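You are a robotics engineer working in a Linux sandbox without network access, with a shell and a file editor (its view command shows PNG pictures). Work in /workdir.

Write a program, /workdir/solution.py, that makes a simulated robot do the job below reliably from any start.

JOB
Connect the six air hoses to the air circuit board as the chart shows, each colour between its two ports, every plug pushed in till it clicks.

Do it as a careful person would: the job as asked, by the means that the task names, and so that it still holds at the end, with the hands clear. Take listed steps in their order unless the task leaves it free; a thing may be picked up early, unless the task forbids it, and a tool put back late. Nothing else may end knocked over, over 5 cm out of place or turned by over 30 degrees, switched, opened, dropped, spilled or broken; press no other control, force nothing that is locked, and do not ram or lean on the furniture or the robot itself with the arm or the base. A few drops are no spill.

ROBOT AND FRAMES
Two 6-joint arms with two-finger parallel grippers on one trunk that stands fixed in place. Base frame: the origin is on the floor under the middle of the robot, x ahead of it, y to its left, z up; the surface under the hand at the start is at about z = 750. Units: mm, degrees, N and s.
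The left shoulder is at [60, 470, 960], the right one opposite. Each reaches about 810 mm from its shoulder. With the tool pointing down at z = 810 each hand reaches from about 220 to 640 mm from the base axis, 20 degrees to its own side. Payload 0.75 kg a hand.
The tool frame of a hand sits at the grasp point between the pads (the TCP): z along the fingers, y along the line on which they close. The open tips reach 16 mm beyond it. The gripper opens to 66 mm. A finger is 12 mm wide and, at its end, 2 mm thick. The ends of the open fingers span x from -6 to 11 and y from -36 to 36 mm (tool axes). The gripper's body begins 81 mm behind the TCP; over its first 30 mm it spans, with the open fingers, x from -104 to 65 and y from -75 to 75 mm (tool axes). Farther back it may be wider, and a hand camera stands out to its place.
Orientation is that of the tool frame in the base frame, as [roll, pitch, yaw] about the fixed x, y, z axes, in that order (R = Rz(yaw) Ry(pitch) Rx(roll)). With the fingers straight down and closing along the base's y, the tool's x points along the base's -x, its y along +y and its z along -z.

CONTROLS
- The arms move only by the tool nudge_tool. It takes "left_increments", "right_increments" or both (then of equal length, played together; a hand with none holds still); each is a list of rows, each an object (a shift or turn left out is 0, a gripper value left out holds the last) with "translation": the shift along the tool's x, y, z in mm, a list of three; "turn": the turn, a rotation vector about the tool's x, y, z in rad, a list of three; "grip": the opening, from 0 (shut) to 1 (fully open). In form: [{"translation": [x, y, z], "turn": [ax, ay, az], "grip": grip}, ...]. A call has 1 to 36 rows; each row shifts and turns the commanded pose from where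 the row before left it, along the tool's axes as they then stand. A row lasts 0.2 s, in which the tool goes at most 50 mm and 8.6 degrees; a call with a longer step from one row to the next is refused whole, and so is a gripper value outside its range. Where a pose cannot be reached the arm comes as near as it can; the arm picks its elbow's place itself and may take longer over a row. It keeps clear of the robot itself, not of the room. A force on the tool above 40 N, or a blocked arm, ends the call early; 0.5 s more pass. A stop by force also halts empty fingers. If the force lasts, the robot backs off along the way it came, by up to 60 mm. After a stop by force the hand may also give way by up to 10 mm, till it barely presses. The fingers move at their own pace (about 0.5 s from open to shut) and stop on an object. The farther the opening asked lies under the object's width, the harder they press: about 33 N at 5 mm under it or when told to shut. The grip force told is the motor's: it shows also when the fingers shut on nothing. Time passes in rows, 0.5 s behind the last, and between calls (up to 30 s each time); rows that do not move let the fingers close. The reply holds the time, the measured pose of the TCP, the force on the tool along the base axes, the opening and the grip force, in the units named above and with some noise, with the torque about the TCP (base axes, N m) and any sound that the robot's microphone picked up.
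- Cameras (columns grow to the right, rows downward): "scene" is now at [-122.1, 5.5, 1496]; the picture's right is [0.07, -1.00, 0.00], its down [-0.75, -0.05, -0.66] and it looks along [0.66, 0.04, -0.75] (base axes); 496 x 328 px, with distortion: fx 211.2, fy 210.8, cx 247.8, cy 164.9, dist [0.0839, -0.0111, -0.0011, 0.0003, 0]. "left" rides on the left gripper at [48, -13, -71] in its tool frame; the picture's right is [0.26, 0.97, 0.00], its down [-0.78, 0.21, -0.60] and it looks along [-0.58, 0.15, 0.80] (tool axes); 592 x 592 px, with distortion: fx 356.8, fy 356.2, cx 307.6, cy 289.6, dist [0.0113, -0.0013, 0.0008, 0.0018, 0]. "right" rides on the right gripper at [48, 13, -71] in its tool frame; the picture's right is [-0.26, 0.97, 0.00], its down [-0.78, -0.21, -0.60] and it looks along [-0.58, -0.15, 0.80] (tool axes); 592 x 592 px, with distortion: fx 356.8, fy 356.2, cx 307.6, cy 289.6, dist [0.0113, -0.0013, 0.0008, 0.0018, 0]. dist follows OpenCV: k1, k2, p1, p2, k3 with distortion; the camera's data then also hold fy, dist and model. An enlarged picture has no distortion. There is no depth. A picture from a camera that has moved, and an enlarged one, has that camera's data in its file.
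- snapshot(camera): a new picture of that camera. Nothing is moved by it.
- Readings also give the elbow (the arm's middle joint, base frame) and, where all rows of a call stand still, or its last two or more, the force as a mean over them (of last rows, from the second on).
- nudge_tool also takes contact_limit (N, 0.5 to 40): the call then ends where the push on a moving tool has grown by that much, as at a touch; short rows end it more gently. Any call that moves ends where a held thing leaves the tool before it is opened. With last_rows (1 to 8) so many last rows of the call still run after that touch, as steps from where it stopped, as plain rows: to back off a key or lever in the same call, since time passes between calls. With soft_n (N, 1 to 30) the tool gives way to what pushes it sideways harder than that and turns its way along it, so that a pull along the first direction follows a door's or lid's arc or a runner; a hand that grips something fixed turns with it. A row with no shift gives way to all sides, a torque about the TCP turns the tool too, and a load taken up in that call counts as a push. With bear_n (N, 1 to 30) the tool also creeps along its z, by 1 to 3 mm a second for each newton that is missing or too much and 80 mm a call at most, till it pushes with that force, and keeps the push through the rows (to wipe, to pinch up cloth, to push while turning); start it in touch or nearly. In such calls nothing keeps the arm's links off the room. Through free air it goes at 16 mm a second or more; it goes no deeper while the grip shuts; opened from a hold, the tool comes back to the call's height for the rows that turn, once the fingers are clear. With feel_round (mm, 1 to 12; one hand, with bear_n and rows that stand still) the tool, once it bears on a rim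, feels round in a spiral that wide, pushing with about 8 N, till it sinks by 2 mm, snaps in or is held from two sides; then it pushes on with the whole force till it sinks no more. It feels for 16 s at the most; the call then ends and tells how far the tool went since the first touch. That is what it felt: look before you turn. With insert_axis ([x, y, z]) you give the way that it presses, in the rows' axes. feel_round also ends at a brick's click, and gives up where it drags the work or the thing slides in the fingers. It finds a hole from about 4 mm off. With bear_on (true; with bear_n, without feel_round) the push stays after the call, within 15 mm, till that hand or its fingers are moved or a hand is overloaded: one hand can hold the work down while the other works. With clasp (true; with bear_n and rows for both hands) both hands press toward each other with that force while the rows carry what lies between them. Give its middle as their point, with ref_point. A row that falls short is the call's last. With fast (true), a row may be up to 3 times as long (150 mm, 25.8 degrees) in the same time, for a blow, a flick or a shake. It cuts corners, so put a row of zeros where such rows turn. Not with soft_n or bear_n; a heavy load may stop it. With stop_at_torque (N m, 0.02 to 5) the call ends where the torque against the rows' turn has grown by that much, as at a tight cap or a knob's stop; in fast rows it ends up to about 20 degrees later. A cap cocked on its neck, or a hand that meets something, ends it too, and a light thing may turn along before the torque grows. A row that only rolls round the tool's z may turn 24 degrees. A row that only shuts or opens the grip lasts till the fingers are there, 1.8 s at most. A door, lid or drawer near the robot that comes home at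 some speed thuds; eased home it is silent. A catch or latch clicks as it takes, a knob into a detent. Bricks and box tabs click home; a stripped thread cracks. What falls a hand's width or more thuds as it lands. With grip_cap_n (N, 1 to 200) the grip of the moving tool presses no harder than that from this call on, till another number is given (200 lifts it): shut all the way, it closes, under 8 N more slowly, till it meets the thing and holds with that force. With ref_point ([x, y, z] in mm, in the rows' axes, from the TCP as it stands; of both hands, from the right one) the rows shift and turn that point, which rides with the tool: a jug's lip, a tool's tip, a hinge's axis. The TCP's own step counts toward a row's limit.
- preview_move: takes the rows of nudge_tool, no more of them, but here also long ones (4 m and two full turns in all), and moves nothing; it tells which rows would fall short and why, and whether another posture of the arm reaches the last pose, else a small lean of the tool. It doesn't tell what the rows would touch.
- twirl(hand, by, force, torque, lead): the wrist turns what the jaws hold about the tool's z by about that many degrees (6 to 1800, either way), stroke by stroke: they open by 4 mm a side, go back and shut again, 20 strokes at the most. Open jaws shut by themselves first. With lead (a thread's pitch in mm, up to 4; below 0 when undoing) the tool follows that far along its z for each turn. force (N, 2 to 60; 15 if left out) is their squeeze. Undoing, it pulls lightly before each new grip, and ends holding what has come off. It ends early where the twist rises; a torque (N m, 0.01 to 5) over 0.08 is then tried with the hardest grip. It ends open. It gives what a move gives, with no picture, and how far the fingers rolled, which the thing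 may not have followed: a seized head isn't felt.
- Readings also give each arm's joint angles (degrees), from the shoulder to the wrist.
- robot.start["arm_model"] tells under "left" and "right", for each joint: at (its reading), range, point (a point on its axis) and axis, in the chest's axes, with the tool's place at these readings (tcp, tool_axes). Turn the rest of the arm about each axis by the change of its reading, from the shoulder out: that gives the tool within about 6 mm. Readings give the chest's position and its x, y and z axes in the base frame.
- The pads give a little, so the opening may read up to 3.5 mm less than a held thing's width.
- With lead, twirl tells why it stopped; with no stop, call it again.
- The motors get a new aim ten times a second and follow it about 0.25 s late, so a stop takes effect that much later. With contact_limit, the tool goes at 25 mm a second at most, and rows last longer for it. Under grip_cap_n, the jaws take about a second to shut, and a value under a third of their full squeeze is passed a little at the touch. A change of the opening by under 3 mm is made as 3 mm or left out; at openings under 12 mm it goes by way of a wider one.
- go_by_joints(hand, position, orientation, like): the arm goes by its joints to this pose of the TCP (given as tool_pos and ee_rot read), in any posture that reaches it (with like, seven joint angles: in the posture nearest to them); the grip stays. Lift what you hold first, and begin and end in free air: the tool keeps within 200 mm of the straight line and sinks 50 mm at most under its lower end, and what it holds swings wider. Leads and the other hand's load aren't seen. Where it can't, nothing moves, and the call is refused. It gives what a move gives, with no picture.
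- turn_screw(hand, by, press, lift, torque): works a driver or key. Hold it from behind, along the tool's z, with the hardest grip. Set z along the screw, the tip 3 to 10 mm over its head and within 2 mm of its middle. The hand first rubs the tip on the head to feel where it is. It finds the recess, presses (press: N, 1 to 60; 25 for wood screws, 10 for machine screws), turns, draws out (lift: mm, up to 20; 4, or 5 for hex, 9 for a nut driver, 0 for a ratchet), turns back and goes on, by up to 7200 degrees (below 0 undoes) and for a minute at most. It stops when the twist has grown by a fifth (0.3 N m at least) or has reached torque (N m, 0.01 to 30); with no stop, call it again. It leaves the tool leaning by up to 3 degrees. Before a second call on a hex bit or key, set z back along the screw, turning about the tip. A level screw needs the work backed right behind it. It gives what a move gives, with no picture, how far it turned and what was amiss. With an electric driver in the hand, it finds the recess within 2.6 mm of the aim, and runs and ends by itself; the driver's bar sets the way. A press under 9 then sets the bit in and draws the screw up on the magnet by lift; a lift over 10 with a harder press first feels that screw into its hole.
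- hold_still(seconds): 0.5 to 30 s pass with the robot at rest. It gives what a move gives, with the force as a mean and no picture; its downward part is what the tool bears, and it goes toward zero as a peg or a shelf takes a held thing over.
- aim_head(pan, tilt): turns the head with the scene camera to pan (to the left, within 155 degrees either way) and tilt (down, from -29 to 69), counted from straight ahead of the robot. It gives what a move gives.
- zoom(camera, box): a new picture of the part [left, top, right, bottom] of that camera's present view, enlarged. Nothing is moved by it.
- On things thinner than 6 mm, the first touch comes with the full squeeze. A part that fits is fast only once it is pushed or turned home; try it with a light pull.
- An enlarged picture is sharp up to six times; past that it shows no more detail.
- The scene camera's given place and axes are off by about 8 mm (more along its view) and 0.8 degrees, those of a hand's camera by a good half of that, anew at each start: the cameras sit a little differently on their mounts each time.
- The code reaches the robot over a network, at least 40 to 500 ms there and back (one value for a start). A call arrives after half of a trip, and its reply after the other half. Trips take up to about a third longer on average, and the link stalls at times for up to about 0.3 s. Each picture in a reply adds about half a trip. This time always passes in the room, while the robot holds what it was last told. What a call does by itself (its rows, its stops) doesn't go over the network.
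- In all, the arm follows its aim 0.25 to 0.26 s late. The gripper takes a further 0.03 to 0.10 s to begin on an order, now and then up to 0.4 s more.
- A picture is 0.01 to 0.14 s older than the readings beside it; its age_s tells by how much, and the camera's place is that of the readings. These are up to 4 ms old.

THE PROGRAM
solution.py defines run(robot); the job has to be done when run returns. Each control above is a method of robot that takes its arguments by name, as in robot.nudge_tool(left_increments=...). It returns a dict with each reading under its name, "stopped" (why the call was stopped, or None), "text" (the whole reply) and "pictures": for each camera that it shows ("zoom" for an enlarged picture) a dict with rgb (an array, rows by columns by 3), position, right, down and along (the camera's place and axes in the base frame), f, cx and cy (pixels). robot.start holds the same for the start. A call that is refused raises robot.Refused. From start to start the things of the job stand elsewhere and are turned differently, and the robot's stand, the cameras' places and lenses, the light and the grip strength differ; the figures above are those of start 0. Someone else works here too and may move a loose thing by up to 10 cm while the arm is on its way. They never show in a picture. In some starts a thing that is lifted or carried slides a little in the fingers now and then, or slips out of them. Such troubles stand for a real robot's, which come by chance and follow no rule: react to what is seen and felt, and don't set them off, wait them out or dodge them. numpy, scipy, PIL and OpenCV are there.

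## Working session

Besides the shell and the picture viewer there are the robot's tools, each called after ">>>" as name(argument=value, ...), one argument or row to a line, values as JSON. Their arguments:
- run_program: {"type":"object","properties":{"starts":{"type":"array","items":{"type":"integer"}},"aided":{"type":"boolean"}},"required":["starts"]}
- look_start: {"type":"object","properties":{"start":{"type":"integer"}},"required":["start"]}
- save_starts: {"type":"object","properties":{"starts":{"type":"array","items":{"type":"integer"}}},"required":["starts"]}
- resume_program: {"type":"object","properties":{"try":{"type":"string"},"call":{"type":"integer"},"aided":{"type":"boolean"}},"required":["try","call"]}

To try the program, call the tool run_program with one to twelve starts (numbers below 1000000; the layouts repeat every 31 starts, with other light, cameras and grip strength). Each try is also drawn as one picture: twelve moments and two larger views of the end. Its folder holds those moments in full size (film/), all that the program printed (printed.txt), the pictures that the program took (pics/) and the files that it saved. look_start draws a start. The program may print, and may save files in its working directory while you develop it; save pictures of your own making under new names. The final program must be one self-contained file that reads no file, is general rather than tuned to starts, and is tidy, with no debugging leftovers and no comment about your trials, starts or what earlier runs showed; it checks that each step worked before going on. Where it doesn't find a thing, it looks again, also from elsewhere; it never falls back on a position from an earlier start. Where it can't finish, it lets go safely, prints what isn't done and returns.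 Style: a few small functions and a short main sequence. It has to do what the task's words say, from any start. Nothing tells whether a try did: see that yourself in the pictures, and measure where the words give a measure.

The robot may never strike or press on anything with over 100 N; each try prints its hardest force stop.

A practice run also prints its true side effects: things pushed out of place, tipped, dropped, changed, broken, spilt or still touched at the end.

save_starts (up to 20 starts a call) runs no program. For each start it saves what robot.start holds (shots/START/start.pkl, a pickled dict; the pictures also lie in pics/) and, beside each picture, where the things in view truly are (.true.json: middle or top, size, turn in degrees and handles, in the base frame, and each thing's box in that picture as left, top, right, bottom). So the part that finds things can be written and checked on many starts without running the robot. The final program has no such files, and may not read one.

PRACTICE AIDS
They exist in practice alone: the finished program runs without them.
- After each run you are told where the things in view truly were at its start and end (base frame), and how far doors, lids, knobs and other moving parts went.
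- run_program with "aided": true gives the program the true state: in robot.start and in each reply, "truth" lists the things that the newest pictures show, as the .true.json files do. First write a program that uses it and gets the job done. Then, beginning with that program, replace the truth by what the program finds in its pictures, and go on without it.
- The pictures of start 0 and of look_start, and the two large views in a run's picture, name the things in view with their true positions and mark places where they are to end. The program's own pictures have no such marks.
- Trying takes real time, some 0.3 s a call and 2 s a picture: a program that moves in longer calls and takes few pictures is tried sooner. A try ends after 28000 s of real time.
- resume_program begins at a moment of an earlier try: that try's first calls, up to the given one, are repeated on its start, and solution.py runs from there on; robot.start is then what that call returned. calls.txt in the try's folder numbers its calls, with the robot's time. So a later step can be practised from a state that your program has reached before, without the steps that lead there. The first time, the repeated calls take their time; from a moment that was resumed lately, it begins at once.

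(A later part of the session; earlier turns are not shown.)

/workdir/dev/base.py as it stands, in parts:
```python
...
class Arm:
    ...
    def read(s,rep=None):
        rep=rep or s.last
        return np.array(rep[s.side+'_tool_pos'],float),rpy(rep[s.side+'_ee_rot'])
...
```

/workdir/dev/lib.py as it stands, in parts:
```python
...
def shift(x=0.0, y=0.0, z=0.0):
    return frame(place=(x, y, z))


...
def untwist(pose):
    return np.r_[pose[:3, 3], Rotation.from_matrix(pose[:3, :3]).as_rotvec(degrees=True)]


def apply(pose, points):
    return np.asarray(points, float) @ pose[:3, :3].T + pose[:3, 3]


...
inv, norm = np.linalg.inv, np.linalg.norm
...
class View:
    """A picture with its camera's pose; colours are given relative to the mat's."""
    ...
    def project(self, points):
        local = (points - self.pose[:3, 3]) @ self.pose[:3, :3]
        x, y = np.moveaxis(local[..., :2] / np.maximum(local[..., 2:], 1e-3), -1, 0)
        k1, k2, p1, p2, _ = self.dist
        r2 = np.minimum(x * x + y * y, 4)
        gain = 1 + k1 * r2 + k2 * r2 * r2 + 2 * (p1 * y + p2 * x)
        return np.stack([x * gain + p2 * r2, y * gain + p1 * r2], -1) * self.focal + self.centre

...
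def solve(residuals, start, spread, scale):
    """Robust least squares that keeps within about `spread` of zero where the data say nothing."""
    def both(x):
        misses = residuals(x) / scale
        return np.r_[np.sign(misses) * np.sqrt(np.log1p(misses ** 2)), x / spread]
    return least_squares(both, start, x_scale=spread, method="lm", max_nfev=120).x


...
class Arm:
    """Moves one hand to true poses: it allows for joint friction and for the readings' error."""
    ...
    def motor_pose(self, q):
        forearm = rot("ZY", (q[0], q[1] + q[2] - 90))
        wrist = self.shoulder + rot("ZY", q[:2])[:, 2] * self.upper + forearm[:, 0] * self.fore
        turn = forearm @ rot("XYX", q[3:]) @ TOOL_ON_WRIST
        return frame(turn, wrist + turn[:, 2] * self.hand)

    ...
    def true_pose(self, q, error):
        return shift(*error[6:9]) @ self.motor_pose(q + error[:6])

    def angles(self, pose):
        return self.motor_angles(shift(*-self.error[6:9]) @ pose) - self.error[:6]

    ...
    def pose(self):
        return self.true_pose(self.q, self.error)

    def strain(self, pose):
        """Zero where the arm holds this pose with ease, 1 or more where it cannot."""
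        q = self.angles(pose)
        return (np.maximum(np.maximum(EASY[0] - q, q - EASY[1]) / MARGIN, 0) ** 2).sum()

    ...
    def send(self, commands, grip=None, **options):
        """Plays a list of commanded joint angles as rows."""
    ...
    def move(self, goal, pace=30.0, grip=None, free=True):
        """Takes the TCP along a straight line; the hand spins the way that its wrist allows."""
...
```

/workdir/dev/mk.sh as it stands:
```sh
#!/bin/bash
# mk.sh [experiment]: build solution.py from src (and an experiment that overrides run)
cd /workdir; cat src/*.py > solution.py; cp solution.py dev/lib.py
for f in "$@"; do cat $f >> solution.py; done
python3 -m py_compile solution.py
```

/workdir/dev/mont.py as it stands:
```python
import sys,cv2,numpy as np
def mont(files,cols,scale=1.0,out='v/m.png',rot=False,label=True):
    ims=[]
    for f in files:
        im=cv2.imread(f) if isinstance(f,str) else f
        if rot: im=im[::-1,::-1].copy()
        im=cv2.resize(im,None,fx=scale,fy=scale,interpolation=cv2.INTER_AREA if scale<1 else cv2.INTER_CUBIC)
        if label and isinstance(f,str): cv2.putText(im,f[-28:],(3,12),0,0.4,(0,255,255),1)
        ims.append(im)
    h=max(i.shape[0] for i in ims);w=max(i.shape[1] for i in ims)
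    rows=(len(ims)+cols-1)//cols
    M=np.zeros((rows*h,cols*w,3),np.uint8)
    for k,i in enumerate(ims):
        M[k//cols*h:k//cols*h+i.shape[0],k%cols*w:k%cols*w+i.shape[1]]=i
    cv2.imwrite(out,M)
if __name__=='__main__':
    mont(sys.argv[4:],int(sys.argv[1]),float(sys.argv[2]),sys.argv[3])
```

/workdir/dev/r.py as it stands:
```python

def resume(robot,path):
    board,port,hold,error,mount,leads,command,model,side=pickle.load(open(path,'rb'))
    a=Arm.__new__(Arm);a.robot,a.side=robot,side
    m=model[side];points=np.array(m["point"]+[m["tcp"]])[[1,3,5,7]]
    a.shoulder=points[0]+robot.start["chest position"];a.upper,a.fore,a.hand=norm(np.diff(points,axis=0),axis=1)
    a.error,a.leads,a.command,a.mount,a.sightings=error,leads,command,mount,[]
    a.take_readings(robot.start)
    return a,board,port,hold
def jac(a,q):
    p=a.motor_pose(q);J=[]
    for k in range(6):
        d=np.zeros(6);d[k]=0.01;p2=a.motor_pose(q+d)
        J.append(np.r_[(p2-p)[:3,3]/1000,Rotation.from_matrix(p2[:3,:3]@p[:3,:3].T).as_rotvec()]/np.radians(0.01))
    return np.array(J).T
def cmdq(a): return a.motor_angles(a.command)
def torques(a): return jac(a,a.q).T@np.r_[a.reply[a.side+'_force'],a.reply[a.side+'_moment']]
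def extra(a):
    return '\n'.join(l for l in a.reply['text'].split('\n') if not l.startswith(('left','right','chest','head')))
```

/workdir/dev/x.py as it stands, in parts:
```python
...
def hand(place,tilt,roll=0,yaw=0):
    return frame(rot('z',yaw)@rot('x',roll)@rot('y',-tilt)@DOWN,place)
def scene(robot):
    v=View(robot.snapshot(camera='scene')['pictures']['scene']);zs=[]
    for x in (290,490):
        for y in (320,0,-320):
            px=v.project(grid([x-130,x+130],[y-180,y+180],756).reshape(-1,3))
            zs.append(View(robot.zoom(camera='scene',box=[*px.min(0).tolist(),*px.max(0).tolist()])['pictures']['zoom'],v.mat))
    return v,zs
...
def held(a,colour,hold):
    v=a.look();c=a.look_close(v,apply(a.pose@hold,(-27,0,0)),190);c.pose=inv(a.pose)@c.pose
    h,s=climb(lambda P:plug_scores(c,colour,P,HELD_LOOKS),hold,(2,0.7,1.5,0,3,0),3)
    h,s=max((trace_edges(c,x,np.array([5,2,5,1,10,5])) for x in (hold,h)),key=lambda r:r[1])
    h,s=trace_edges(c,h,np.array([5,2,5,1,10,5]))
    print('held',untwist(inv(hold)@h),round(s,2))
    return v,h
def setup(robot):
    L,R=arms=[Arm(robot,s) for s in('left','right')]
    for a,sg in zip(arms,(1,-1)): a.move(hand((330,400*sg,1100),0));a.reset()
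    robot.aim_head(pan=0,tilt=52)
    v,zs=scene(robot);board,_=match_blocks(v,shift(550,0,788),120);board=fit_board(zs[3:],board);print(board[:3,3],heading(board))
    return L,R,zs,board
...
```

>>> resume_program(
  try="017_start5",
  call=40,
  aided=true,
)

```text
start 5: the program ran to its end; ended at 68 s after 25 calls; force stops 2, the hardest at 40 N; side effects: yellow hose b is still touched; picture: runs/025_start5/film.png
truly, at the start (base frame, mm): green air hose middle [262.0, 79.0, 753.0]; green hose plug middle [272.0, 199.0, 756.0], turned -178.0 degrees; green hose plug middle [253.0, -42.0, 756.0], turned -98.0 degrees; red air hose middle [311.0, -242.0, 753.0]; red hose plug middle [293.0, -86.0, 756.0], turned 174.0 degrees; red hose plug middle [330.0, -397.0, 756.0], turned 153.0 degrees; black air hose middle [265.0, -77.0, 753.0]; black hose plug middle [297.0, 40.0, 756.0], turned 163.0 degrees; black hose plug middle [240.0, -195.0, 756.0], turned 168.0 degrees; blue air hose middle [346.0, -48.0, 753.0]; blue hose plug middle [368.0, 131.0, 756.0], turned 170.0 degrees; blue hose plug middle [340.0, -228.0, 756.0], turned -179.0 degrees; yellow air hose middle [452.0, -43.0, 753.0]; yellow hose plug middle [460.0, 98.0, 756.0], turned -1.0 degrees; yellow hose plug middle [444.0, -184.0, 756.0], turned 176.0 degrees; tall black liner middle [466.0, 347.0, 781.0], turned -90.0 degrees
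truly, at the end (base frame, mm): green air hose middle [262.0, 79.0, 753.0]; green hose plug middle [272.0, 199.0, 756.0], turned -178.0 degrees; green hose plug middle [253.0, -42.0, 756.0], turned -98.0 degrees; orange air hose middle [213.0, -180.0, 753.0]; orange hose plug middle [216.0, -301.0, 756.0], turned -178.0 degrees; red air hose middle [311.0, -242.0, 753.0]; red hose plug middle [293.0, -86.0, 756.0], turned 174.0 degrees; red hose plug middle [330.0, -397.0, 756.0], turned 153.0 degrees; black air hose middle [265.0, -77.0, 753.0]; black hose plug middle [297.0, 40.0, 756.0], turned 163.0 degrees; black hose plug middle [240.0, -195.0, 756.0], turned 168.0 degrees; blue air hose middle [346.0, -48.0, 753.0]; blue hose plug middle [368.0, 131.0, 756.0], turned 170.0 degrees; blue hose plug middle [340.0, -228.0, 756.0], turned -179.0 degrees; yellow air hose middle [417.0, 17.0, 768.0]; yellow hose plug middle [457.0, 127.0, 756.0], turned -50.0 degrees
0 [-2.  -2.1 -2.2 -0.2 -0.2] [2.5, 2.0, 1.4] 
2 [-1.5 -1.5 -1.7  0.1 -0.1] [-6.8, -7.1, 1.1] 
4 [-0.1  0.1  0.4  0.1 -0. ] [-8.7, -6.1, 0.5] 
6 [1.7 0.8 0.1 0.3 0.2] [-1.0, 8.3, 5.3] 
8 [ 2.6  0.6 -0.1  0.2  0.2] [-14.3, -4.6, 2.6] 
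10 [4.8 0.6 0.3 0.2 0.1] [-20.6, -12.1, -0.2] 
10 [5.  0.6 0.2 0.2 0.1] [-12.7, 0.0, 4.9] 
25 [ 6.1  1.1 -0.3  0.6  0.3] [-32.5, -5.3, 2.2] 
held [-0.1  0.  -0.1  0.   0.4  0.1] 0.72
[ 6.5  1.  -0.4  0.8 -0.2]
10 [ 5.9  1.1 -0.1  0.2 -0.2] [-21.5, -7.5, 4.1] 
32 [11.8  1.   1.7  1.1  1.3] [-31.2, -0.1, -3.8] 
heard: snap
held [ 2.1 -0.  -0.9 -0.  -3.4  1.5] 0.63
[14.4  1.1  0.6  2.4  4.7]
10 [14.2  1.2  0.   0.5  0.6] [-26.7, -15.3, 2.0] 
40 [15.   0.9  0.4  0.7  0.6] [-4.3, -5.3, -0.2] 
stops so far: 1, the hardest at 40 N
stopped in row 2 (right hand): the force on the tool passed its limit at 40 N (the readings are from after the
held [-2.  -0.   0.5  0.  -0.4 -0.5] 0.64
[13.3  1.   0.5  0.1  1. ]
10 [13.4  0.9  0.2  0.1  0.3] [-21.1, -10.5, 5.5] 
stops so far: 1, the hardest at 40 N
48 [21.4  0.9  3.6  1.3  2.5] [-6.2, -7.4, -0.3] 
stops so far: 2, the hardest at 40 N
stopped in row 2 (right hand): the force on the tool passed its limit at 40 N (the readings are from after the
held [-8.7  0.2 -1.6 -0.  -1.7  0.1] 0.62
[12.9  1.2  1.5  1.2  4.2]
10 [13.5  0.8  0.1  0.2  1.1] [-16.2, -3.2, 8.4] 
stops so far: 2, the hardest at 40 N
```

```bash
cd /workdir && cat > dev/e10.py <<'E'
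def run(robot):
    L,board,port,hold=resume(robot,'/workdir/runs/017_start5/log.pkl')
    K=np.array([2.6,4,5,0.8,1.5,0.3]);line=port@shift(0,0.1,0);log=[]
    def state(q): 
        P=inv(line)@L.true_pose(q,L.error)@hold;return np.r_[P[:3,3],np.degrees(P[1:3,0])]
    bias=np.array([0,-0.8,0,0,0,0.]);half=np.array([0.15,0,0.4,0.2,0.25,0.15])
    def step(goal,F=0,gain=0):
        now=state(L.q);q0=L.q
        J=np.array([state(L.q+0.01*e)-now for e in np.eye(6)]).T/0.01
        free=np.array([1,0,1,1,1,1.]);W=np.array([1,1,1,0.3,0.3])
        A=J*free*W[:,None];dq=free*np.linalg.solve(A.T@A+0.02*np.eye(6),A.T@((np.r_[goal,0,0]-now)*W))
        c=L.q+dq+bias+np.clip(dq/0.05,-1,1)*half+J[0]*F/17.45/K
        L.send([c]);log.append((gain,F,q0,dq,c,L.q,J,goal,state(L.q)))
        bias[:]+=gain*free*np.clip(q0+dq-L.q,-0.6,0.6)
        return state(L.q)[:3]
    rng=np.random.default_rng(1)
    for gain in (0,0.5):
        for k in range(7):
            o=rng.uniform(-2,2,2)
            print(gain,np.array([step(np.r_[x,o],0,gain)[1:]-o for x in (-14,-14,-12.5,-11,-9.5,-8,-6.5)]).T.ravel())
    for o in ((1.5,0),(-1.5,0),(0,1.5),(0,-1.5),(2.3,0),(-2.3,0),(0,2.3),(0,-2.3)):
        for x in (-5,-5,-3.5,-2): a=step(np.r_[x,o],0,0.5)
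        r=[a]
        for F in (2,4,7): r.append(step(np.r_[r[-1][0]+1,o if F<7 else r[-1][1:]],F))
        print(o,*r)
        step(np.r_[-2,r[-1][1:]],-2)
    held(L,'yellow',hold)
    pickle.dump(log,open('log.pkl','wb'))
E
dev/mk.sh dev/x.py dev/r.py dev/e10.py
```

```text
(no output)
```

>>> resume_program(
  try="017_start5",
  call=40,
  aided=true,
)

```text
start 5: the program ran to its end; ended at 180 s after 164 calls; force stops 0; side effects: yellow hose b is still touched; picture: runs/026_start5/film.png
truly, at the start (base frame, mm): green air hose middle [262.0, 79.0, 753.0]; green hose plug middle [272.0, 199.0, 756.0], turned -178.0 degrees; green hose plug middle [253.0, -42.0, 756.0], turned -98.0 degrees; red air hose middle [311.0, -242.0, 753.0]; red hose plug middle [293.0, -86.0, 756.0], turned 174.0 degrees; red hose plug middle [330.0, -397.0, 756.0], turned 153.0 degrees; black air hose middle [265.0, -77.0, 753.0]; black hose plug middle [297.0, 40.0, 756.0], turned 163.0 degrees; black hose plug middle [240.0, -195.0, 756.0], turned 168.0 degrees; blue air hose middle [346.0, -48.0, 753.0]; blue hose plug middle [368.0, 131.0, 756.0], turned 170.0 degrees; blue hose plug middle [340.0, -228.0, 756.0], turned -179.0 degrees; yellow air hose middle [452.0, -43.0, 753.0]; yellow hose plug middle [460.0, 98.0, 756.0], turned -1.0 degrees; yellow hose plug middle [444.0, -184.0, 756.0], turned 176.0 degrees; tall black liner middle [466.0, 347.0, 781.0], turned -90.0 degrees
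truly, at the end (base frame, mm): green air hose middle [262.0, 79.0, 753.0]; green hose plug middle [272.0, 199.0, 756.0], turned -178.0 degrees; green hose plug middle [253.0, -42.0, 756.0], turned -98.0 degrees; orange air hose middle [213.0, -180.0, 753.0]; orange hose plug middle [216.0, -301.0, 756.0], turned -178.0 degrees; red air hose middle [311.0, -242.0, 753.0]; red hose plug middle [293.0, -86.0, 756.0], turned 174.0 degrees; red hose plug middle [330.0, -397.0, 756.0], turned 153.0 degrees; black air hose middle [265.0, -77.0, 753.0]; black hose plug middle [297.0, 40.0, 756.0], turned 163.0 degrees; black hose plug middle [240.0, -195.0, 756.0], turned 168.0 degrees; blue air hose middle [346.0, -48.0, 753.0]; blue hose plug middle [368.0, 131.0, 756.0], turned 170.0 degrees; blue hose plug middle [340.0, -228.0, 756.0], turned -179.0 degrees; yellow air hose middle [407.0, 19.0, 762.0]; yellow hose plug middle [458.0, 126.0, 756.0], turned -51.0 degrees
0 [-1.1 -0.7  0.2 -0.8  1.  -2.2 -1.5 -0.7 -1.4 -0.7 -0.3  1.2 -1.7 -1.5]
0 [-1.1 -1.5 -2.2 -0.6  0.1 -2.2 -1.6 -0.1 -2.4 -2.6 -0.7  1.5 -2.8 -0.7]
0 [-2.3 -0.6 -1.6 -0.6 -2.1 -1.1 -1.  -2.2 -0.1 -2.2  1.  -1.1 -0.5 -0.9]
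0 [-1.4  0.8 -0.  -1.  -1.5 -0.5  0.3 -1.3 -0.2 -0.1 -0.9 -0.7 -0.5 -0.7]
0 [-2.4 -2.4 -2.2 -0.7  0.3  0.4 -0.9 -4.2 -2.7 -1.5 -0.4 -0.4 -0.4 -0.6]
0 [-2.5 -0.7 -0.9 -1.1 -1.7 -0.7 -0.8 -2.7 -1.7 -1.4 -1.4 -1.1 -0.6 -0.7]
0 [-1.6  0.2 -2.  -1.9 -0.9 -0.6 -0.1 -1.4  0.6 -4.5 -0.8 -0.7 -0.7 -0.5]
0.5 [-1.1 -0.4  1.  -1.1 -1.1  1.2 -0.8 -0.8 -0.3 -0.4 -0.8  0.3  0.5 -2.4]
0.5 [ 0.  -1.6 -0.7 -0.2  2.8 -0.9 -0.7 -2.4  0.4 -0.6 -0.7  3.3 -3.  -1.4]
0.5 [ 0.9 -1.9  0.1  0.2  1.1 -0.1 -0.5  1.4 -3.2  1.3 -0.1  1.3 -0.2 -0.2]
0.5 [ 0.2 -1.7  0.3 -0.8  0.   0.4  1.   0.9 -2.2  1.1 -1.1  0.4 -1.1  2.6]
0.5 [ 0.  -1.4  1.6  0.9  1.4 -0.5  0.9  0.1 -2.5  1.2 -0.   0.7 -0.9  2.8]
0.5 [-0.3 -0.2 -2.  -0.8  2.5  0.1  1.  -0.4  0.7 -1.5 -1.6  2.  -0.6  1.2]
0.5 [-1.3 -2.  -0.4 -0.6 -1.2  0.9 -0.3  0.6 -3.2  0.3  0.4 -0.6 -0.3 -0.1]
(1.5, 0) [-1.6  1.7  0.1] [ 0.3 -0.   0.1] [ 0.9  0.1 -0.3] [ 2.9 -0.3 -0.1]
(-1.5, 0) [-2.1 -1.8 -0.1] [-0.2 -1.1  0.7] [ 1.  -0.2  0.2] [ 4.2 -0.3  0.1]
(0, 1.5) [-0.9 -0.7  0.7] [-0.2 -0.4  1.4] [-0.1 -0.2  1.2] [ 1.4 -0.4  0.4]
(0, -1.5) [-2.3 -1.1 -1.9] [-1.2 -0.6 -1.8] [ 1.6 -0.1  0.6] [ 2.6 -0.5  0.2]
(2.3, 0) [-1.9  1.2 -1. ] [-0.9  2.2 -0.1] [-0.9  2.6  0. ] [-0.8  2.7 -0. ]
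(-2.3, 0) [-0.7 -0.1  2.8] [ 0.  -0.7 -0.7] [ 0.8 -0.5 -0.1] [ 3.2 -0.2  0. ]
(0, 2.3) [-1.2  1.5  3.4] [ 0.  -1.1  0.6] [ 0.1 -0.7  0.1] [ 2.  -0.2  0.1]
(0, -2.3) [-3.4 -0.6 -4.5] [-1.  -1.4 -1.8] [-0.9 -0.2 -2.7] [-0.8  0.1 -3. ]
held [-0.1  0.2 -0.1  0.   0.2  0.5] 0.75
```

```bash
cd /workdir && python3 - <<'E'
import pickle,numpy as np
np.set_printoptions(precision=2,suppress=True,linewidth=200,sign=' ',floatmode='fixed')
log=pickle.load(open('runs/026_start5/log.pkl','rb'))
cp=log[0][4]
for g,F,q0,dq,c,q,J,goal,st in log[:60]:
    print('dc',c-cp,'dq',q-q0,'c-q',c-q);cp=c
E
```

```text
dc [ 0.00  0.00  0.00  0.00  0.00  0.00] dq [ 1.44  0.00 -0.34 -1.27  3.26  0.94] c-q [ 0.16 -0.80 -0.56 -0.21  0.23  0.00]
dc [ 0.11  0.00  0.55 -0.38 -0.69  0.37] dq [ 0.03 -0.04  0.26 -0.05 -0.42  0.12] c-q [ 0.25 -0.76 -0.27 -0.53 -0.03  0.25]
dc [-0.47 -0.04 -0.29  0.07 -0.45 -0.02] dq [-0.18  0.02 -0.06 -0.13 -0.62  0.00] c-q [-0.04 -0.82 -0.50 -0.33  0.14  0.22]
dc [-0.16  0.02 -0.02  0.06  0.19 -0.17] dq [-0.14  0.01 -0.11 -0.01  0.13 -0.16] c-q [-0.06 -0.81 -0.41 -0.27  0.19  0.21]
dc [-0.18  0.01  0.10  0.56 -0.81 -0.20] dq [-0.09  0.05 -0.36  0.14 -0.24 -0.16] c-q [-0.15 -0.85  0.05  0.15 -0.38  0.17]
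dc [-0.18  0.05  0.58  0.17 -0.23 -0.26] dq [-0.47 -0.04  0.47  0.70 -0.38 -0.54] c-q [ 0.14 -0.76  0.16 -0.38 -0.23  0.44]
dc [-0.05 -0.04 -0.77  0.03 -0.41 -0.15] dq [ 0.04  0.04 -0.00 -0.26 -0.28  0.39] c-q [ 0.05 -0.84 -0.60 -0.08 -0.37 -0.09]
dc [ 1.01  0.04 -0.13 -1.00  2.73  0.66] dq [ 0.71 -0.01 -0.36 -0.51  2.16  0.26] c-q [ 0.36 -0.79 -0.38 -0.58  0.20  0.31]
dc [ 0.02 -0.01  0.87 -0.08 -0.59  0.06] dq [ 0.20 -0.01  0.53 -0.40 -0.28  0.10] c-q [ 0.18 -0.79 -0.04 -0.25 -0.11  0.27]
dc [-0.43 -0.01 -0.72 -0.07 -0.40  0.04] dq [-0.16  0.05  0.02 -0.16 -0.26  0.07] c-q [-0.09 -0.85 -0.78 -0.15 -0.24  0.24]
dc [-0.14  0.05 -0.06  0.43 -0.25 -0.07] dq [-0.20  0.07 -0.56  0.46 -0.07 -0.12] c-q [-0.04 -0.87 -0.28 -0.18 -0.43  0.29]
dc [-0.20  0.07 -0.17 -0.14 -0.15 -0.52] dq [-0.16 -0.07 -0.25  0.05 -0.12 -0.55] c-q [-0.07 -0.73 -0.21 -0.37 -0.46  0.32]
dc [-0.24 -0.07  0.91  0.70 -0.49  0.01] dq [-0.13  0.09  0.60  0.15 -0.47  0.46] c-q [-0.18 -0.89  0.11  0.18 -0.47 -0.13]
dc [-0.12  0.09 -0.93 -0.43 -0.17 -0.24] dq [-0.33 -0.03 -0.31  0.21 -0.32 -0.52] c-q [ 0.03 -0.77 -0.51 -0.46 -0.32  0.15]
dc [ 1.04 -0.03  1.16 -0.21  1.39  0.68] dq [ 0.87 -0.02  0.66 -0.39  0.88  0.64] c-q [ 0.20 -0.78 -0.01 -0.27  0.19  0.19]
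dc [ 0.07 -0.02 -0.68 -0.24 -0.63  0.29] dq [ 0.20  0.03 -0.44 -0.05  0.44  0.19] c-q [ 0.07 -0.83 -0.24 -0.46 -0.89  0.29]
dc [-0.46  0.03  0.76  0.09 -0.28 -0.07] dq [-0.24  0.08  0.35 -0.15 -0.78 -0.09] c-q [-0.16 -0.88  0.17 -0.22 -0.39  0.31]
dc [-0.13  0.08 -0.92  0.07 -0.18 -0.07] dq [-0.24 -0.13 -0.38  0.23 -0.13 -0.22] c-q [-0.05 -0.67 -0.37 -0.38 -0.44  0.47]
dc [-0.26 -0.13  1.02  0.68 -0.63 -0.23] dq [-0.18  0.03  0.35  0.09 -0.41  0.27] c-q [-0.14 -0.83  0.31  0.21 -0.66 -0.03]
dc [-0.15  0.03 -0.83  0.05 -0.30 -0.30] dq [-0.31  0.02 -0.19  0.49 -0.55 -0.34] c-q [ 0.03 -0.82 -0.33 -0.24 -0.42  0.01]
dc [-0.22  0.02  0.38 -0.08 -0.29 -0.29] dq [-0.19  0.04  0.08 -0.02 -0.56 -0.23] c-q [ 0.00 -0.84 -0.03 -0.30 -0.14 -0.05]
dc [ 1.21  0.04 -0.60 -0.40  1.92  0.82] dq [ 1.04  0.06 -0.21 -0.25  1.89  0.50] c-q [ 0.17 -0.86 -0.42 -0.45 -0.11  0.28]
dc [ 0.05  0.06 -0.07 -0.14 -0.42  0.13] dq [ 0.02 -0.04  0.02 -0.24 -0.69  0.06] c-q [ 0.21 -0.76 -0.52 -0.36  0.16  0.35]
dc [-0.46 -0.04  0.49  0.04 -0.47 -0.01] dq [-0.13 -0.03  0.07 -0.07 -0.15  0.12] c-q [-0.12 -0.77 -0.10 -0.25 -0.16  0.22]
dc [-0.18 -0.03  0.26  0.50 -0.45 -0.12] dq [-0.24  0.06 -0.03  0.33 -0.13 -0.22] c-q [-0.06 -0.86  0.19 -0.07 -0.48  0.32]
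dc [-0.19  0.06 -0.68 -0.18 -0.19 -0.27] dq [-0.12 -0.06  0.15 -0.16 -0.30  0.01] c-q [-0.13 -0.74 -0.64 -0.09 -0.36  0.04]
dc [-0.19 -0.06  0.15  0.51 -0.52 -0.24] dq [-0.12 -0.01  0.01  0.20 -0.51  0.06] c-q [-0.20 -0.79 -0.50  0.22 -0.37 -0.26]
dc [-0.19 -0.01  0.04  0.17 -0.40 -0.10] dq [-0.14  0.15 -0.21  0.12 -0.33 -0.03] c-q [-0.25 -0.95 -0.25  0.27 -0.44 -0.33]
dc [ 1.16  0.15  0.70 -1.13  2.45  0.80] dq [ 0.75 -0.09  0.99 -0.51  1.34  0.12] c-q [ 0.15 -0.71 -0.54 -0.35  0.67  0.35]
dc [-0.05 -0.09 -0.55 -0.13 -0.28  0.13] dq [ 0.03  0.03 -0.29 -0.27  0.34  0.11] c-q [ 0.07 -0.83 -0.80 -0.22  0.05  0.38]
dc [-0.38  0.03 -0.02  0.31 -0.80 -0.06] dq [-0.27  0.02 -0.31  0.35 -0.16  0.02] c-q [-0.03 -0.82 -0.51 -0.26 -0.60  0.30]
dc [-0.20  0.02 -0.06 -0.04 -0.29 -0.38] dq [-0.12  0.03 -0.15 -0.08 -0.58  0.10] c-q [-0.12 -0.83 -0.42 -0.22 -0.31 -0.18]
dc [-0.16  0.03  0.05  0.42 -0.32 -0.13] dq [-0.13 -0.06  0.16  0.08 -0.70  0.05] c-q [-0.14 -0.74 -0.53  0.12  0.07 -0.36]
dc [-0.19 -0.06  0.06  0.19 -0.51 -0.06] dq [-0.24  0.08 -0.19  0.37 -0.22 -0.28] c-q [-0.10 -0.88 -0.28 -0.06 -0.22 -0.15]
dc [-0.19  0.08 -0.18 -0.05 -0.14 -0.26] dq [-0.19 -0.02  0.09  0.02 -0.12 -0.17] c-q [-0.10 -0.78 -0.55 -0.13 -0.23 -0.24]
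dc [ 1.27 -0.02 -0.47 -0.74  2.80  0.73] dq [ 0.97  0.03 -0.25 -0.43  2.50  0.23] c-q [ 0.20 -0.83 -0.77 -0.44  0.07  0.26]
dc [ 0.04  0.03 -0.02 -0.09 -0.48  0.04] dq [ 0.08 -0.06  0.00 -0.14 -0.36  0.05] c-q [ 0.15 -0.74 -0.79 -0.39 -0.06  0.25]
dc [-0.48 -0.06  0.15  0.10 -0.51 -0.04] dq [-0.27  0.01  0.00 -0.08 -0.56 -0.10] c-q [-0.06 -0.81 -0.64 -0.22 -0.01  0.31]
dc [-0.17  0.01 -0.01  0.50 -0.33 -0.11] dq [ 0.00 -0.00  0.05 -0.12 -0.08  0.37] c-q [-0.23 -0.80 -0.70  0.40 -0.26 -0.16]
dc [-0.15 -0.00  0.05  0.02 -0.39 -0.26] dq [-0.25  0.05 -0.22  0.27  0.01 -0.24] c-q [-0.14 -0.85 -0.43  0.15 -0.66 -0.17]
dc [-0.19  0.05 -0.13  0.23 -0.20 -0.24] dq [-0.29  0.01 -0.10  0.38 -0.69 -0.04] c-q [-0.05 -0.81 -0.46  0.01 -0.17 -0.38]
dc [-0.20  0.01 -0.02  0.19 -0.34 -0.16] dq [-0.02  0.02 -0.02  0.00 -0.01 -0.02] c-q [-0.23 -0.82 -0.46  0.19 -0.50 -0.51]
dc [ 1.22  0.02 -0.34 -1.26  3.11  0.73] dq [ 0.77  0.04 -0.29 -0.61  2.59 -0.16] c-q [ 0.22 -0.84 -0.50 -0.46  0.02  0.37]
dc [ 0.03  0.04 -0.04 -0.07 -0.44 -0.07] dq [ 0.10 -0.10 -0.15 -0.04 -0.04 -0.05] c-q [ 0.16 -0.70 -0.39 -0.49 -0.38  0.35]
dc [-0.51 -0.10  1.00  0.19 -0.58 -0.10] dq [-0.16  0.13  0.86 -0.30 -1.05  0.23] c-q [-0.19 -0.93 -0.25 -0.01  0.09  0.02]
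dc [-0.07  0.13 -0.98 -0.01  0.42 -0.16] dq [-0.25 -0.09 -0.55  0.08  0.27 -0.37] c-q [-0.01 -0.71 -0.68 -0.09  0.23  0.23]
dc [-0.25 -0.09  0.14  0.55 -1.04 -0.02] dq [-0.16  0.08 -0.19  0.34 -0.37  0.19] c-q [-0.11 -0.88 -0.34  0.12 -0.44  0.02]
dc [-0.16  0.08 -0.15  0.14 -0.17 -0.40] dq [-0.14 -0.01  0.06  0.09 -0.43  0.02] c-q [-0.13 -0.79 -0.55  0.16 -0.18 -0.39]
dc [-0.18 -0.01  0.04  0.14 -0.39 -0.09] dq [-0.25 -0.04  0.06  0.23 -0.62 -0.45] c-q [-0.07 -0.76 -0.57  0.07  0.05 -0.04]
dc [ 1.08 -0.04  1.03 -0.80  1.81  0.69] dq [ 0.87  0.08  0.03 -0.47  1.92  0.43] c-q [ 0.14 -0.88  0.43 -0.25 -0.06  0.23]
dc [ 0.07  0.08 -0.87 -0.23 -0.54  0.18] dq [ 0.04 -0.10  0.19 -0.23 -0.38  0.21] c-q [ 0.17 -0.70 -0.63 -0.25 -0.22  0.21]
dc [-0.47 -0.10  0.47  0.39 -0.52  0.04] dq [-0.14  0.11 -0.14  0.11 -0.58 -0.01] c-q [-0.15 -0.91 -0.02  0.03 -0.16  0.26]
dc [-0.15  0.11 -0.49 -0.18  0.48 -0.38] dq [-0.23  0.07 -0.16  0.26  0.36 -0.02] c-q [-0.07 -0.87 -0.36 -0.41 -0.05 -0.10]
dc [-0.14  0.07 -0.12 -0.10 -0.81 -0.20] dq [-0.14 -0.07  0.06 -0.32 -0.39 -0.41] c-q [-0.08 -0.73 -0.53 -0.18 -0.47  0.10]
dc [-0.18 -0.07  0.71  0.66 -0.56  0.18] dq [-0.03  0.10 -0.27  0.39 -0.36  0.26] c-q [-0.22 -0.90  0.45  0.08 -0.67  0.03]
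dc [-0.22  0.10  0.14  0.11 -0.25 -0.44] dq [-0.25 -0.14  0.84  0.13 -0.93 -0.00] c-q [-0.19 -0.66 -0.25  0.07  0.01 -0.41]
dc [ 1.11 -0.14 -0.86 -1.04  2.33  0.71] dq [ 0.71  0.13 -0.21 -0.71  1.44  0.10] c-q [ 0.22 -0.93 -0.90 -0.26  0.91  0.20]
dc [ 0.14  0.13 -0.33 -0.23  0.55  0.16] dq [ 0.12 -0.06 -0.51 -0.11  1.37 -0.02] c-q [ 0.24 -0.74 -0.72 -0.39  0.09  0.38]
dc [-0.48 -0.06  0.92  0.58 -1.19 -0.04] dq [-0.18  0.03  0.07  0.43 -0.60  0.00] c-q [-0.06 -0.83  0.13 -0.24 -0.50  0.33]
dc [-0.17  0.03 -0.52 -0.36 -0.41 -0.40] dq [-0.23  0.00  0.12 -0.02 -0.81 -0.25] c-q [ 0.00 -0.80 -0.51 -0.59 -0.11  0.18]
```

```bash
cd /workdir && cat > dev/an5.py <<'E'
from lib import *
import pickle
np.set_printoptions(precision=2,suppress=True,linewidth=200,sign=' ',floatmode='fixed')
class R: pass
r=R();r.start=pickle.load(open('shots/5/start.pkl','rb'));a=Arm(r,'right')
log=pickle.load(open('runs/026_start5/log.pkl','rb'))[:98]
C=np.array([l[4] for l in log]);Q=np.array([l[5] for l in log])
dC=np.diff(C,axis=0);dQ=np.diff(Q,axis=0);E=(C-Q)[1:]
S=np.tanh(dQ/0.08)
for j in range(6):
    A=np.c_[S[:,j],np.ones(len(S))];x=np.linalg.lstsq(A,E[:,j],rcond=None)[0]
    A2=np.c_[S[:,j],dC,np.ones(len(S))];x2=np.linalg.lstsq(A2,E[:,j],rcond=None)[0]
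    print(j,x,(E[:,j]-A@x).std().round(2),x2,(E[:,j]-A2@x2).std().round(2))
print(np.corrcoef(E.T))
print('lag1',[np.corrcoef(E[1:,j],E[:-1,j])[0,1].round(2) for j in range(6)])
# error in pose space with shoulder taken out
C2=C.copy();C2[:,1]=Q[:,1]
P=np.array([untwist(inv(a.motor_pose(c))@a.motor_pose(q)) for c,q in zip(C2,Q)])
print(P.mean(0),P.std(0));print(np.corrcoef(P.T))
E
python3 dev/an5.py
```

```text
0 [ 0.15  0.02] 0.09 [ 0.09  0.01  0.24 -0.01 -0.14 -0.05  0.13 -0.01] 0.09
1 [-0.11 -0.80] 0.01 [-0.10  0.01  0.06 -0.00  0.01 -0.00 -0.01 -0.80] 0.01
2 [ 0.14 -0.35] 0.3 [-0.07  0.14  0.23  0.41  0.11 -0.03 -0.11 -0.37] 0.21
3 [ 0.10 -0.18] 0.19 [-0.03  0.15 -0.50  0.03  0.52  0.09 -0.25 -0.15] 0.14
4 [ 0.15 -0.08] 0.26 [ 0.02 -0.29  0.09  0.07 -0.22  0.17  0.22 -0.14] 0.23
5 [ 0.03  0.07] 0.24 [-0.07 -0.34  0.31 -0.03 -0.19 -0.07  0.87  0.07] 0.18
[[ 1.00  0.20 -0.11 -0.71  0.42  0.66]
 [ 0.20  1.00 -0.26 -0.25  0.15  0.14]
 [-0.11 -0.26  1.00  0.14 -0.30  0.00]
 [-0.71 -0.25  0.14  1.00 -0.26 -0.67]
 [ 0.42  0.15 -0.30 -0.26  1.00  0.16]
 [ 0.66  0.14  0.00 -0.67  0.16  1.00]]
lag1 [np.float64(0.33), np.float64(-0.61), np.float64(-0.04), np.float64(0.12), np.float64(0.2), np.float64(0.36)]
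[ 2.79 -1.41  1.35  0.31  0.41 -0.13] [ 1.76  1.46  1.42  0.29  0.25  0.19]
[[ 1.00 -0.58  0.63  0.74  0.69 -0.45]
 [-0.58  1.00 -0.82 -0.71 -0.83  0.23]
 [ 0.63 -0.82  1.00  0.37  0.74 -0.23]
 [ 0.74 -0.71  0.37  1.00  0.57 -0.40]
 [ 0.69 -0.83  0.74  0.57  1.00 -0.19]
 [-0.45  0.23 -0.23 -0.40 -0.19  1.00]]
```

```bash
cd /workdir && python3 - <<'E'
import sys;sys.path.insert(0,'dev')
from mont import mont
import cv2,glob
print(glob.glob('runs/016_start5/film/*'))
fs=sorted(glob.glob('runs/017_start5/pics/*zoom.png'))[:6]
mont([fs[k] for k in (3,4,5,0,1,2)],3,1.0,'v/m.png')
print(cv2.imread(fs[0]).shape)
E
```

```text
['runs/016_start5/film/10_172s.png', 'runs/016_start5/film/11_194s.png', 'runs/016_start5/film/04_64s.png', 'runs/016_start5/film/01_13s.png', 'runs/016_start5/film/05_80s.png', 'runs/016_start5/film/08_131s.png', 'runs/016_start5/film/00_0s.png', 'runs/016_start5/film/07_110s.png', 'runs/016_start5/film/09_154s.png', 'runs/016_start5/film/06_92s.png', 'runs/016_start5/film/02_28s.png', 'runs/016_start5/film/03_46s.png']
(324, 496, 3)
```

View /workdir/v/m.png

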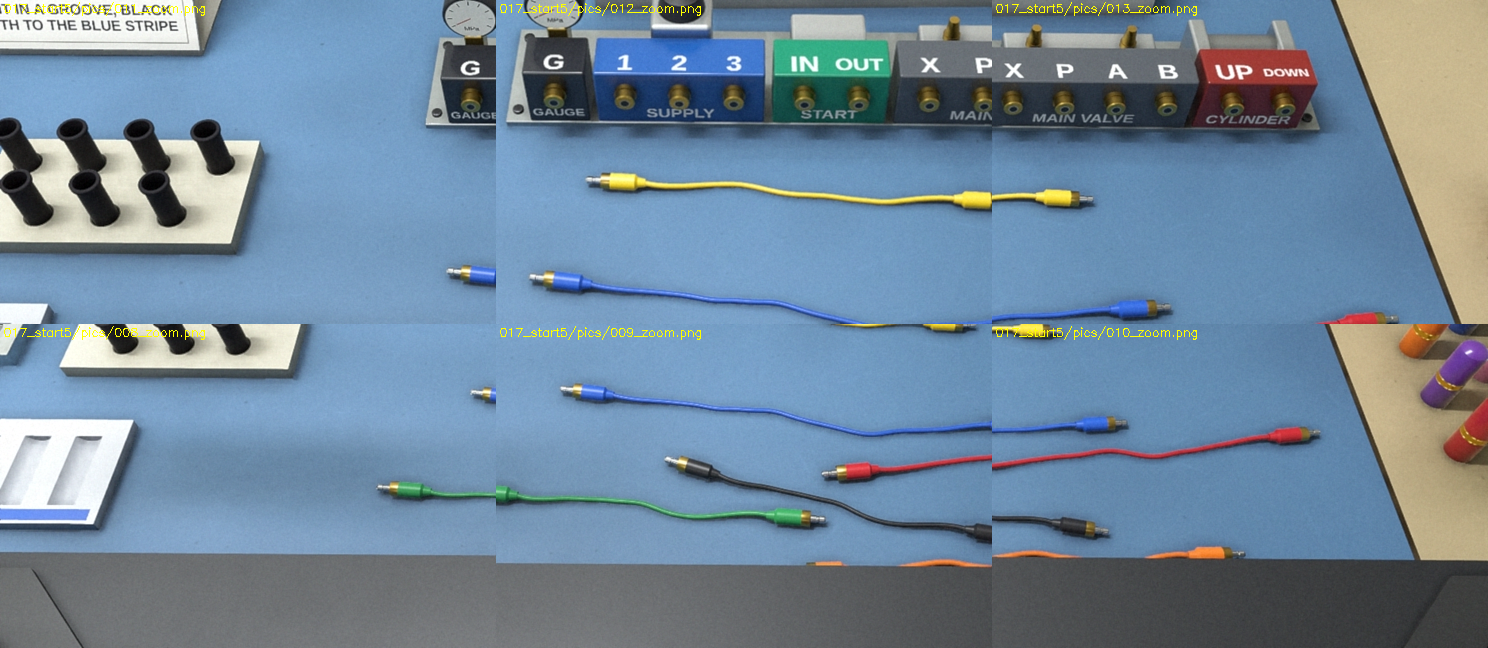

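```bash
cd /workdir && cat > dev/e11.py <<'E'
def run(robot):
    L,R,zs,board=setup(robot)
    v=View(robot.snapshot(camera='scene')['pictures']['scene'])
    px=v.project(apply(board,[(130+0.55*z,y,z) for z in (40,330) for y in (-300,300)]))
    z=robot.zoom(camera='scene',box=[*px.min(0).tolist(),*px.max(0).tolist()])
    pickle.dump((board,z['pictures']['zoom'],v.mat),open('log.pkl','wb'))
    for yaw in (90,0):
        L.move(hand((400,100,1000),0,0,yaw));v=View(robot.snapshot(camera='scene')['pictures']['scene'])
        c=v.project(L.pose[:3,3]+(0,0,70));robot.zoom(camera='scene',box=[*(c-(75,55)).tolist(),*(c+(75,55)).tolist()])
    for y in (300,50):
      for yaw,t in ((90,20),(-90,20),(0,20),(180,20)):
        out=[]
        L.move(hand((330,y,850),t,0,yaw))
        for x in (240,210,190,170,150):
            g=L.motor_pose(L.angles(hand((x,y,768),t,0,yaw)));s=untwist(inv(L.command)@g)
            r=robot.preview_move(left_increments=[{'translation':s[:3].tolist(),'turn':np.radians(s[3:]).tolist()}])
            out.append((x,round(L.strain(g),1),r['text'][:150] if x in (150,) or 'short' in r['text'] else 'ok'))
        print(y,yaw,out)
E
dev/mk.sh dev/x.py dev/r.py dev/e11.py; python3 - <<'E'
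import json,glob
for s in range(31):
    P={}
    for f in glob.glob(f'/workdir/shots/{s}/pics/*.true.json'):
        d=json.load(open(f))
        for t in (d if isinstance(d,list) else d.get('things',d)):
            if 'hose' in t['name']: P[(t['name'],tuple(t['middle']))]=1
    xs=sorted((k[1][0],k[1][1],k[0][:3]+('P' if 'plug' in k[0] else 'h')) for k in P)
    print(s,sum('plug' in k[0] for k in P),xs[:2],end=' | ')
E
```

```text
Traceback (most recent call last):
  File "<stdin>", line 7, in <module>
KeyError: 'middle'
```

>>> run_program(
  starts=[2],
  aided=true,
)

```text
start 2: the program ran to its end; ended at 66 s after 69 calls; force stops 0; side effects: none; picture: runs/027_start2/film.png
truly, at the start (base frame, mm): green air hose middle [219.0, 4.0, 753.0]; green hose plug middle [227.0, 125.0, 756.0], turned -178.0 degrees; orange air hose middle [345.0, -284.0, 753.0]; orange hose plug middle [343.0, -163.0, 756.0], turned -10.0 degrees; orange hose plug middle [346.0, -405.0, 756.0], turned -175.0 degrees; red air hose middle [313.0, -96.0, 753.0]; red hose plug middle [293.0, 59.0, 756.0], turned -176.0 degrees; red hose plug middle [332.0, -251.0, 756.0], turned 151.0 degrees; black air hose middle [456.0, 129.0, 754.0]; black hose plug middle [455.0, 250.0, 756.0], turned 0.0 degrees; black hose plug middle [456.0, 8.0, 756.0], turned -90.0 degrees; blue air hose middle [398.0, -151.0, 753.0]; blue hose plug middle [361.0, 26.0, 756.0], turned -169.0 degrees; blue hose plug middle [436.0, -328.0, 756.0], turned -169.0 degrees; yellow air hose middle [449.0, 24.0, 753.0]; yellow hose plug middle [468.0, 163.0, 756.0], turned -8.0 degrees
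truly, at the end (base frame, mm): green air hose middle [219.0, 4.0, 753.0]; green hose plug middle [227.0, 125.0, 756.0], turned -178.0 degrees; orange air hose middle [345.0, -284.0, 753.0]; orange hose plug middle [343.0, -163.0, 756.0], turned -10.0 degrees; orange hose plug middle [346.0, -405.0, 756.0], turned -175.0 degrees; red air hose middle [313.0, -96.0, 753.0]; red hose plug middle [293.0, 59.0, 756.0], turned -176.0 degrees; red hose plug middle [332.0, -251.0, 756.0], turned 151.0 degrees; black air hose middle [456.0, 129.0, 754.0]; black hose plug middle [455.0, 250.0, 756.0], turned 0.0 degrees; black hose plug middle [456.0, 8.0, 756.0], turned -90.0 degrees; blue air hose middle [398.0, -151.0, 753.0]; blue hose plug middle [361.0, 26.0, 756.0], turned -169.0 degrees; blue hose plug middle [436.0, -328.0, 756.0], turned -169.0 degrees; yellow air hose middle [449.0, 24.0, 753.0]; yellow hose plug middle [468.0, 163.0, 756.0], turned -8.0 degrees
hort by 74.0 mm and 0.0 degrees; no clear posture reaches the last pos"), (150, np.float64(0.9), "left hand would fall short: row 1 (row 1: the arm would meet the robot's body; short by 93.0 mm and 0.0 degrees; no clear posture reaches the last pos")]
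50 -90 [(240, np.float64(0.0), "left hand would fall short: row 1 (row 1: the arm would meet the robot's body; short by 7.0 mm and 0.0 degrees; no clear posture reaches the last pose"), (210, np.float64(0.1), "left hand would fall short: row 1 (row 1: the arm would meet the robot's body; short by 35.0 mm and 0.0 degrees; no clear posture reaches the last pos"), (190, np.float64(0.1), "left hand would fall short: row 1 (row 1: the arm would meet the robot's body; short by 56.0 mm and 0.0 degrees; no clear posture reaches the last pos"), (170, np.float64(0.2), "left hand would fall short: row 1 (row 1: the arm would meet the robot's body; short by 75.0 mm and 0.0 degrees; no clear posture reaches the last pos"), (150, np.float64(0.3), "left hand would fall short: row 1 (row 1: the arm would meet the robot's body; short by 94.0 mm and 1.0 degrees; no clear posture reaches the last pos")]
50 0 [(240, np.float64(0.0), "left hand would fall short: row 1 (row 1: the arm would meet the robot's body; short by 25.0 mm and 0.0 degrees; no clear posture reaches the last pos"), (210, np.float64(0.0), "left hand would fall short: row 1 (row 1: the arm would meet the robot's body; short by 36.0 mm and 0.0 degrees; no clear posture reaches the last pos"), (190, np.float64(0.0), "left hand would fall short: row 1 (row 1: the arm would meet the robot's body; short by 42.0 mm and 0.0 degrees; no clear posture reaches the last pos"), (170, np.float64(0.0), "left hand would fall short: row 1 (row 1: the arm would meet the robot's body; short by 58.0 mm and 0.0 degrees; no clear posture reaches the last pos"), (150, np.float64(0.0), "left hand would fall short: row 1 (row 1: the arm would meet the robot's body; short by 76.0 mm and 0.0 degrees; no clear posture reaches the last pos")]
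50 180 [(240, np.float64(0.0), 'ok'), (210, np.float64(0.0), 'ok'), (190, np.float64(0.0), 'ok'), (170, np.float64(0.0), "left hand would fall short: row 1 (row 1: the arm would meet the robot's body; short by 19.0 mm and 0.0 degrees; no clear posture reaches the last pos"), (150, np.float64(0.0), "left hand would fall short: row 1 (row 1: the arm would meet the robot's body; short by 41.0 mm and 0.0 degrees; no clear posture reaches the last pos")]
```

```bash
cd /workdir && grep -o "^[0-9]* -\?[0-9]* \[\|short by [0-9.]* mm\|'ok'" runs/027_start2/printed.txt | tr '\n' ' ' | sed 's/ \([0-9]* -\?[0-9]* \[\)/\n\1/g; s/short by//g'; echo; python3 - <<'E'
import sys;sys.path.insert(0,'dev')
from mont import mont
import cv2,glob,json
fs=sorted(glob.glob('runs/027_start2/pics/*zoom.png'))[-3:]
mont(fs,3,1.0,'v/m.png')
print(open(glob.glob('/workdir/shots/2/pics/*scene.true.json')[0]).read()[:600])
E
```

```text
300 90 [  7.0 mm  36.0 mm  56.0 mm  75.0 mm  94.0 mm
300 -90 [  8.0 mm  36.0 mm  57.0 mm  77.0 mm  95.0 mm
300 0 [  25.0 mm  38.0 mm  43.0 mm  59.0 mm  78.0 mm
300 180 [ 'ok' 'ok' 'ok'  19.0 mm  41.0 mm
50 90 [  8.0 mm  34.0 mm  54.0 mm  74.0 mm  93.0 mm
50 -90 [  7.0 mm  35.0 mm  56.0 mm  75.0 mm  94.0 mm
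50 0 [  25.0 mm  36.0 mm  42.0 mm  58.0 mm  76.0 mm
50 180 [ 'ok' 'ok' 'ok'  19.0 mm  41.0 mm 
{"time_s": 0.0, "things": [{"name": "green air hose", "centre": [219.0, 4.0, 753.0], "corners": [[226.0, 104.0, 756.0], [226.0, 104.0, 756.0], [212.0, -96.0, 756.0], [212.0, -96.0, 756.0]], "top_z": 756.0, "box": [182, 226, 230, 244]}, {"name": "green hose plug", "centre": [227.0, 125.0, 756.0], "size": [12.0, 12.0, 46.0], "yaw": -178.0, "tilt": 90, "foot_top_z": [750.0, 762.0], "box": [169, 242, 182, 248]}, {"name": "orange air hose", "centre": [345.0, -284.0, 753.0], "corners": [[345.0, -384.0, 756.0], [343.0, -184.0, 756.0], [343.0, -184.0, 756.0], [345.0, -384.0, 756.0]], "top_z": 756.0, "
```

View /workdir/v/m.png

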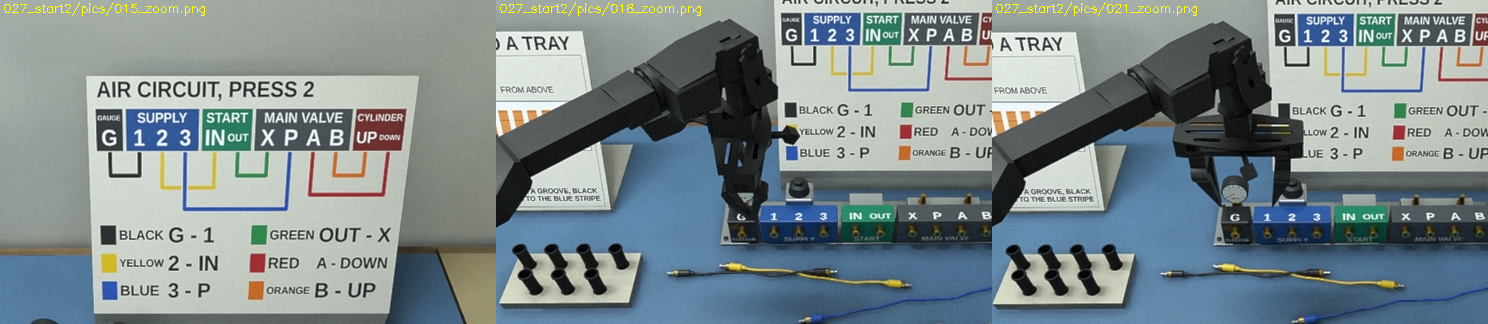

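```bash
cd /workdir && python3 - <<'E'
import json,glob
for s in range(31):
    P={}
    for f in glob.glob(f'/workdir/shots/{s}/pics/*.true.json'):
        for t in json.load(open(f))['things']:
            if 'air hose' in t['name']: P[t['name'][:3]]=t['corners']
    o=sorted((max(c[0][0],c[2][0]),n,[int(x) for x in c[0][:2]+c[2][:2]]) for n,c in P.items())
    print(s,len(P),[(n,c) for _,n,c in o[:2]])
E
```

```text
0 6 [('ora', [315, -41, 287, -239]), ('red', [350, 132, 254, -120])]
1 6 [('gre', [249, -55, 244, 145]), ('bla', [381, 182, 324, -10])]
2 6 [('gre', [226, 104, 212, -96]), ('red', [330, -230, 295, 38])]
3 6 [('ora', [271, -83, 257, -283]), ('red', [295, -286, 294, -16])]
4 6 [('ora', [308, -250, 285, -51]), ('gre', [334, 370, 255, 186])]
5 5 [('gre', [270, 178, 254, -21]), ('bla', [290, 20, 243, -174])]
6 6 [('ora', [236, -287, 219, -88]), ('gre', [260, 249, 207, 56])]
7 6 [('red', [271, -161, 255, 108]), ('gre', [301, 144, 220, 327])]
8 6 [('ora', [309, 43, 265, -151]), ('red', [325, -149, 250, 110])]
9 6 [('ora', [237, 23, 222, -177]), ('gre', [262, 197, 225, 394])]
10 6 [('ora', [311, -24, 302, -224]), ('gre', [317, 321, 253, 131])]
11 5 [('gre', [260, 231, 256, 31]), ('red', [298, -296, 292, -26])]
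12 6 [('ora', [273, -339, 266, -139]), ('gre', [332, 111, 260, 297])]
13 6 [('bla', [284, 286, 243, 91]), ('gre', [307, 443, 298, 243])]
14 6 [('ora', [252, 2, 250, -198]), ('gre', [274, 168, 206, -20])]
15 6 [('ora', [294, -67, 240, -260]), ('red', [299, -177, 206, 76])]
16 6 [('gre', [274, 141, 255, 340]), ('ora', [315, 97, 304, -103])]
17 6 [('red', [317, 62, 251, -199]), ('gre', [324, 273, 270, 80])]
18 6 [('ora', [263, -44, 241, -243]), ('gre', [275, 234, 228, 40])]
19 6 [('gre', [287, 268, 219, 80]), ('red', [303, -285, 222, -27])]
20 6 [('ora', [280, -15, 249, -213]), ('red', [345, -167, 319, 102])]
21 6 [('gre', [253, 42, 252, 242]), ('red', [335, -23, 252, -279])]
22 6 [('ora', [240, -12, 208, -209]), ('gre', [258, 395, 237, 196])]
23 6 [('ora', [300, -290, 252, -96]), ('gre', [325, 224, 273, 30])]
24 6 [('gre', [274, 50, 251, 249]), ('red', [363, 30, 330, -238])]
25 6 [('ora', [281, -165, 282, 35]), ('red', [327, -143, 315, 126])]
26 6 [('ora', [297, -335, 276, -137]), ('gre', [311, 84, 282, 282])]
27 6 [('ora', [228, -274, 217, -74]), ('gre', [279, 281, 264, 82])]
28 6 [('ora', [215, -70, 195, -269]), ('gre', [277, 159, 208, 346])]
29 6 [('ora', [245, -120, 235, 79]), ('gre', [353, 206, 327, 405])]
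30 6 [('red', [317, -390, 318, -120]), ('gre', [426, 259, 358, 71])]
```

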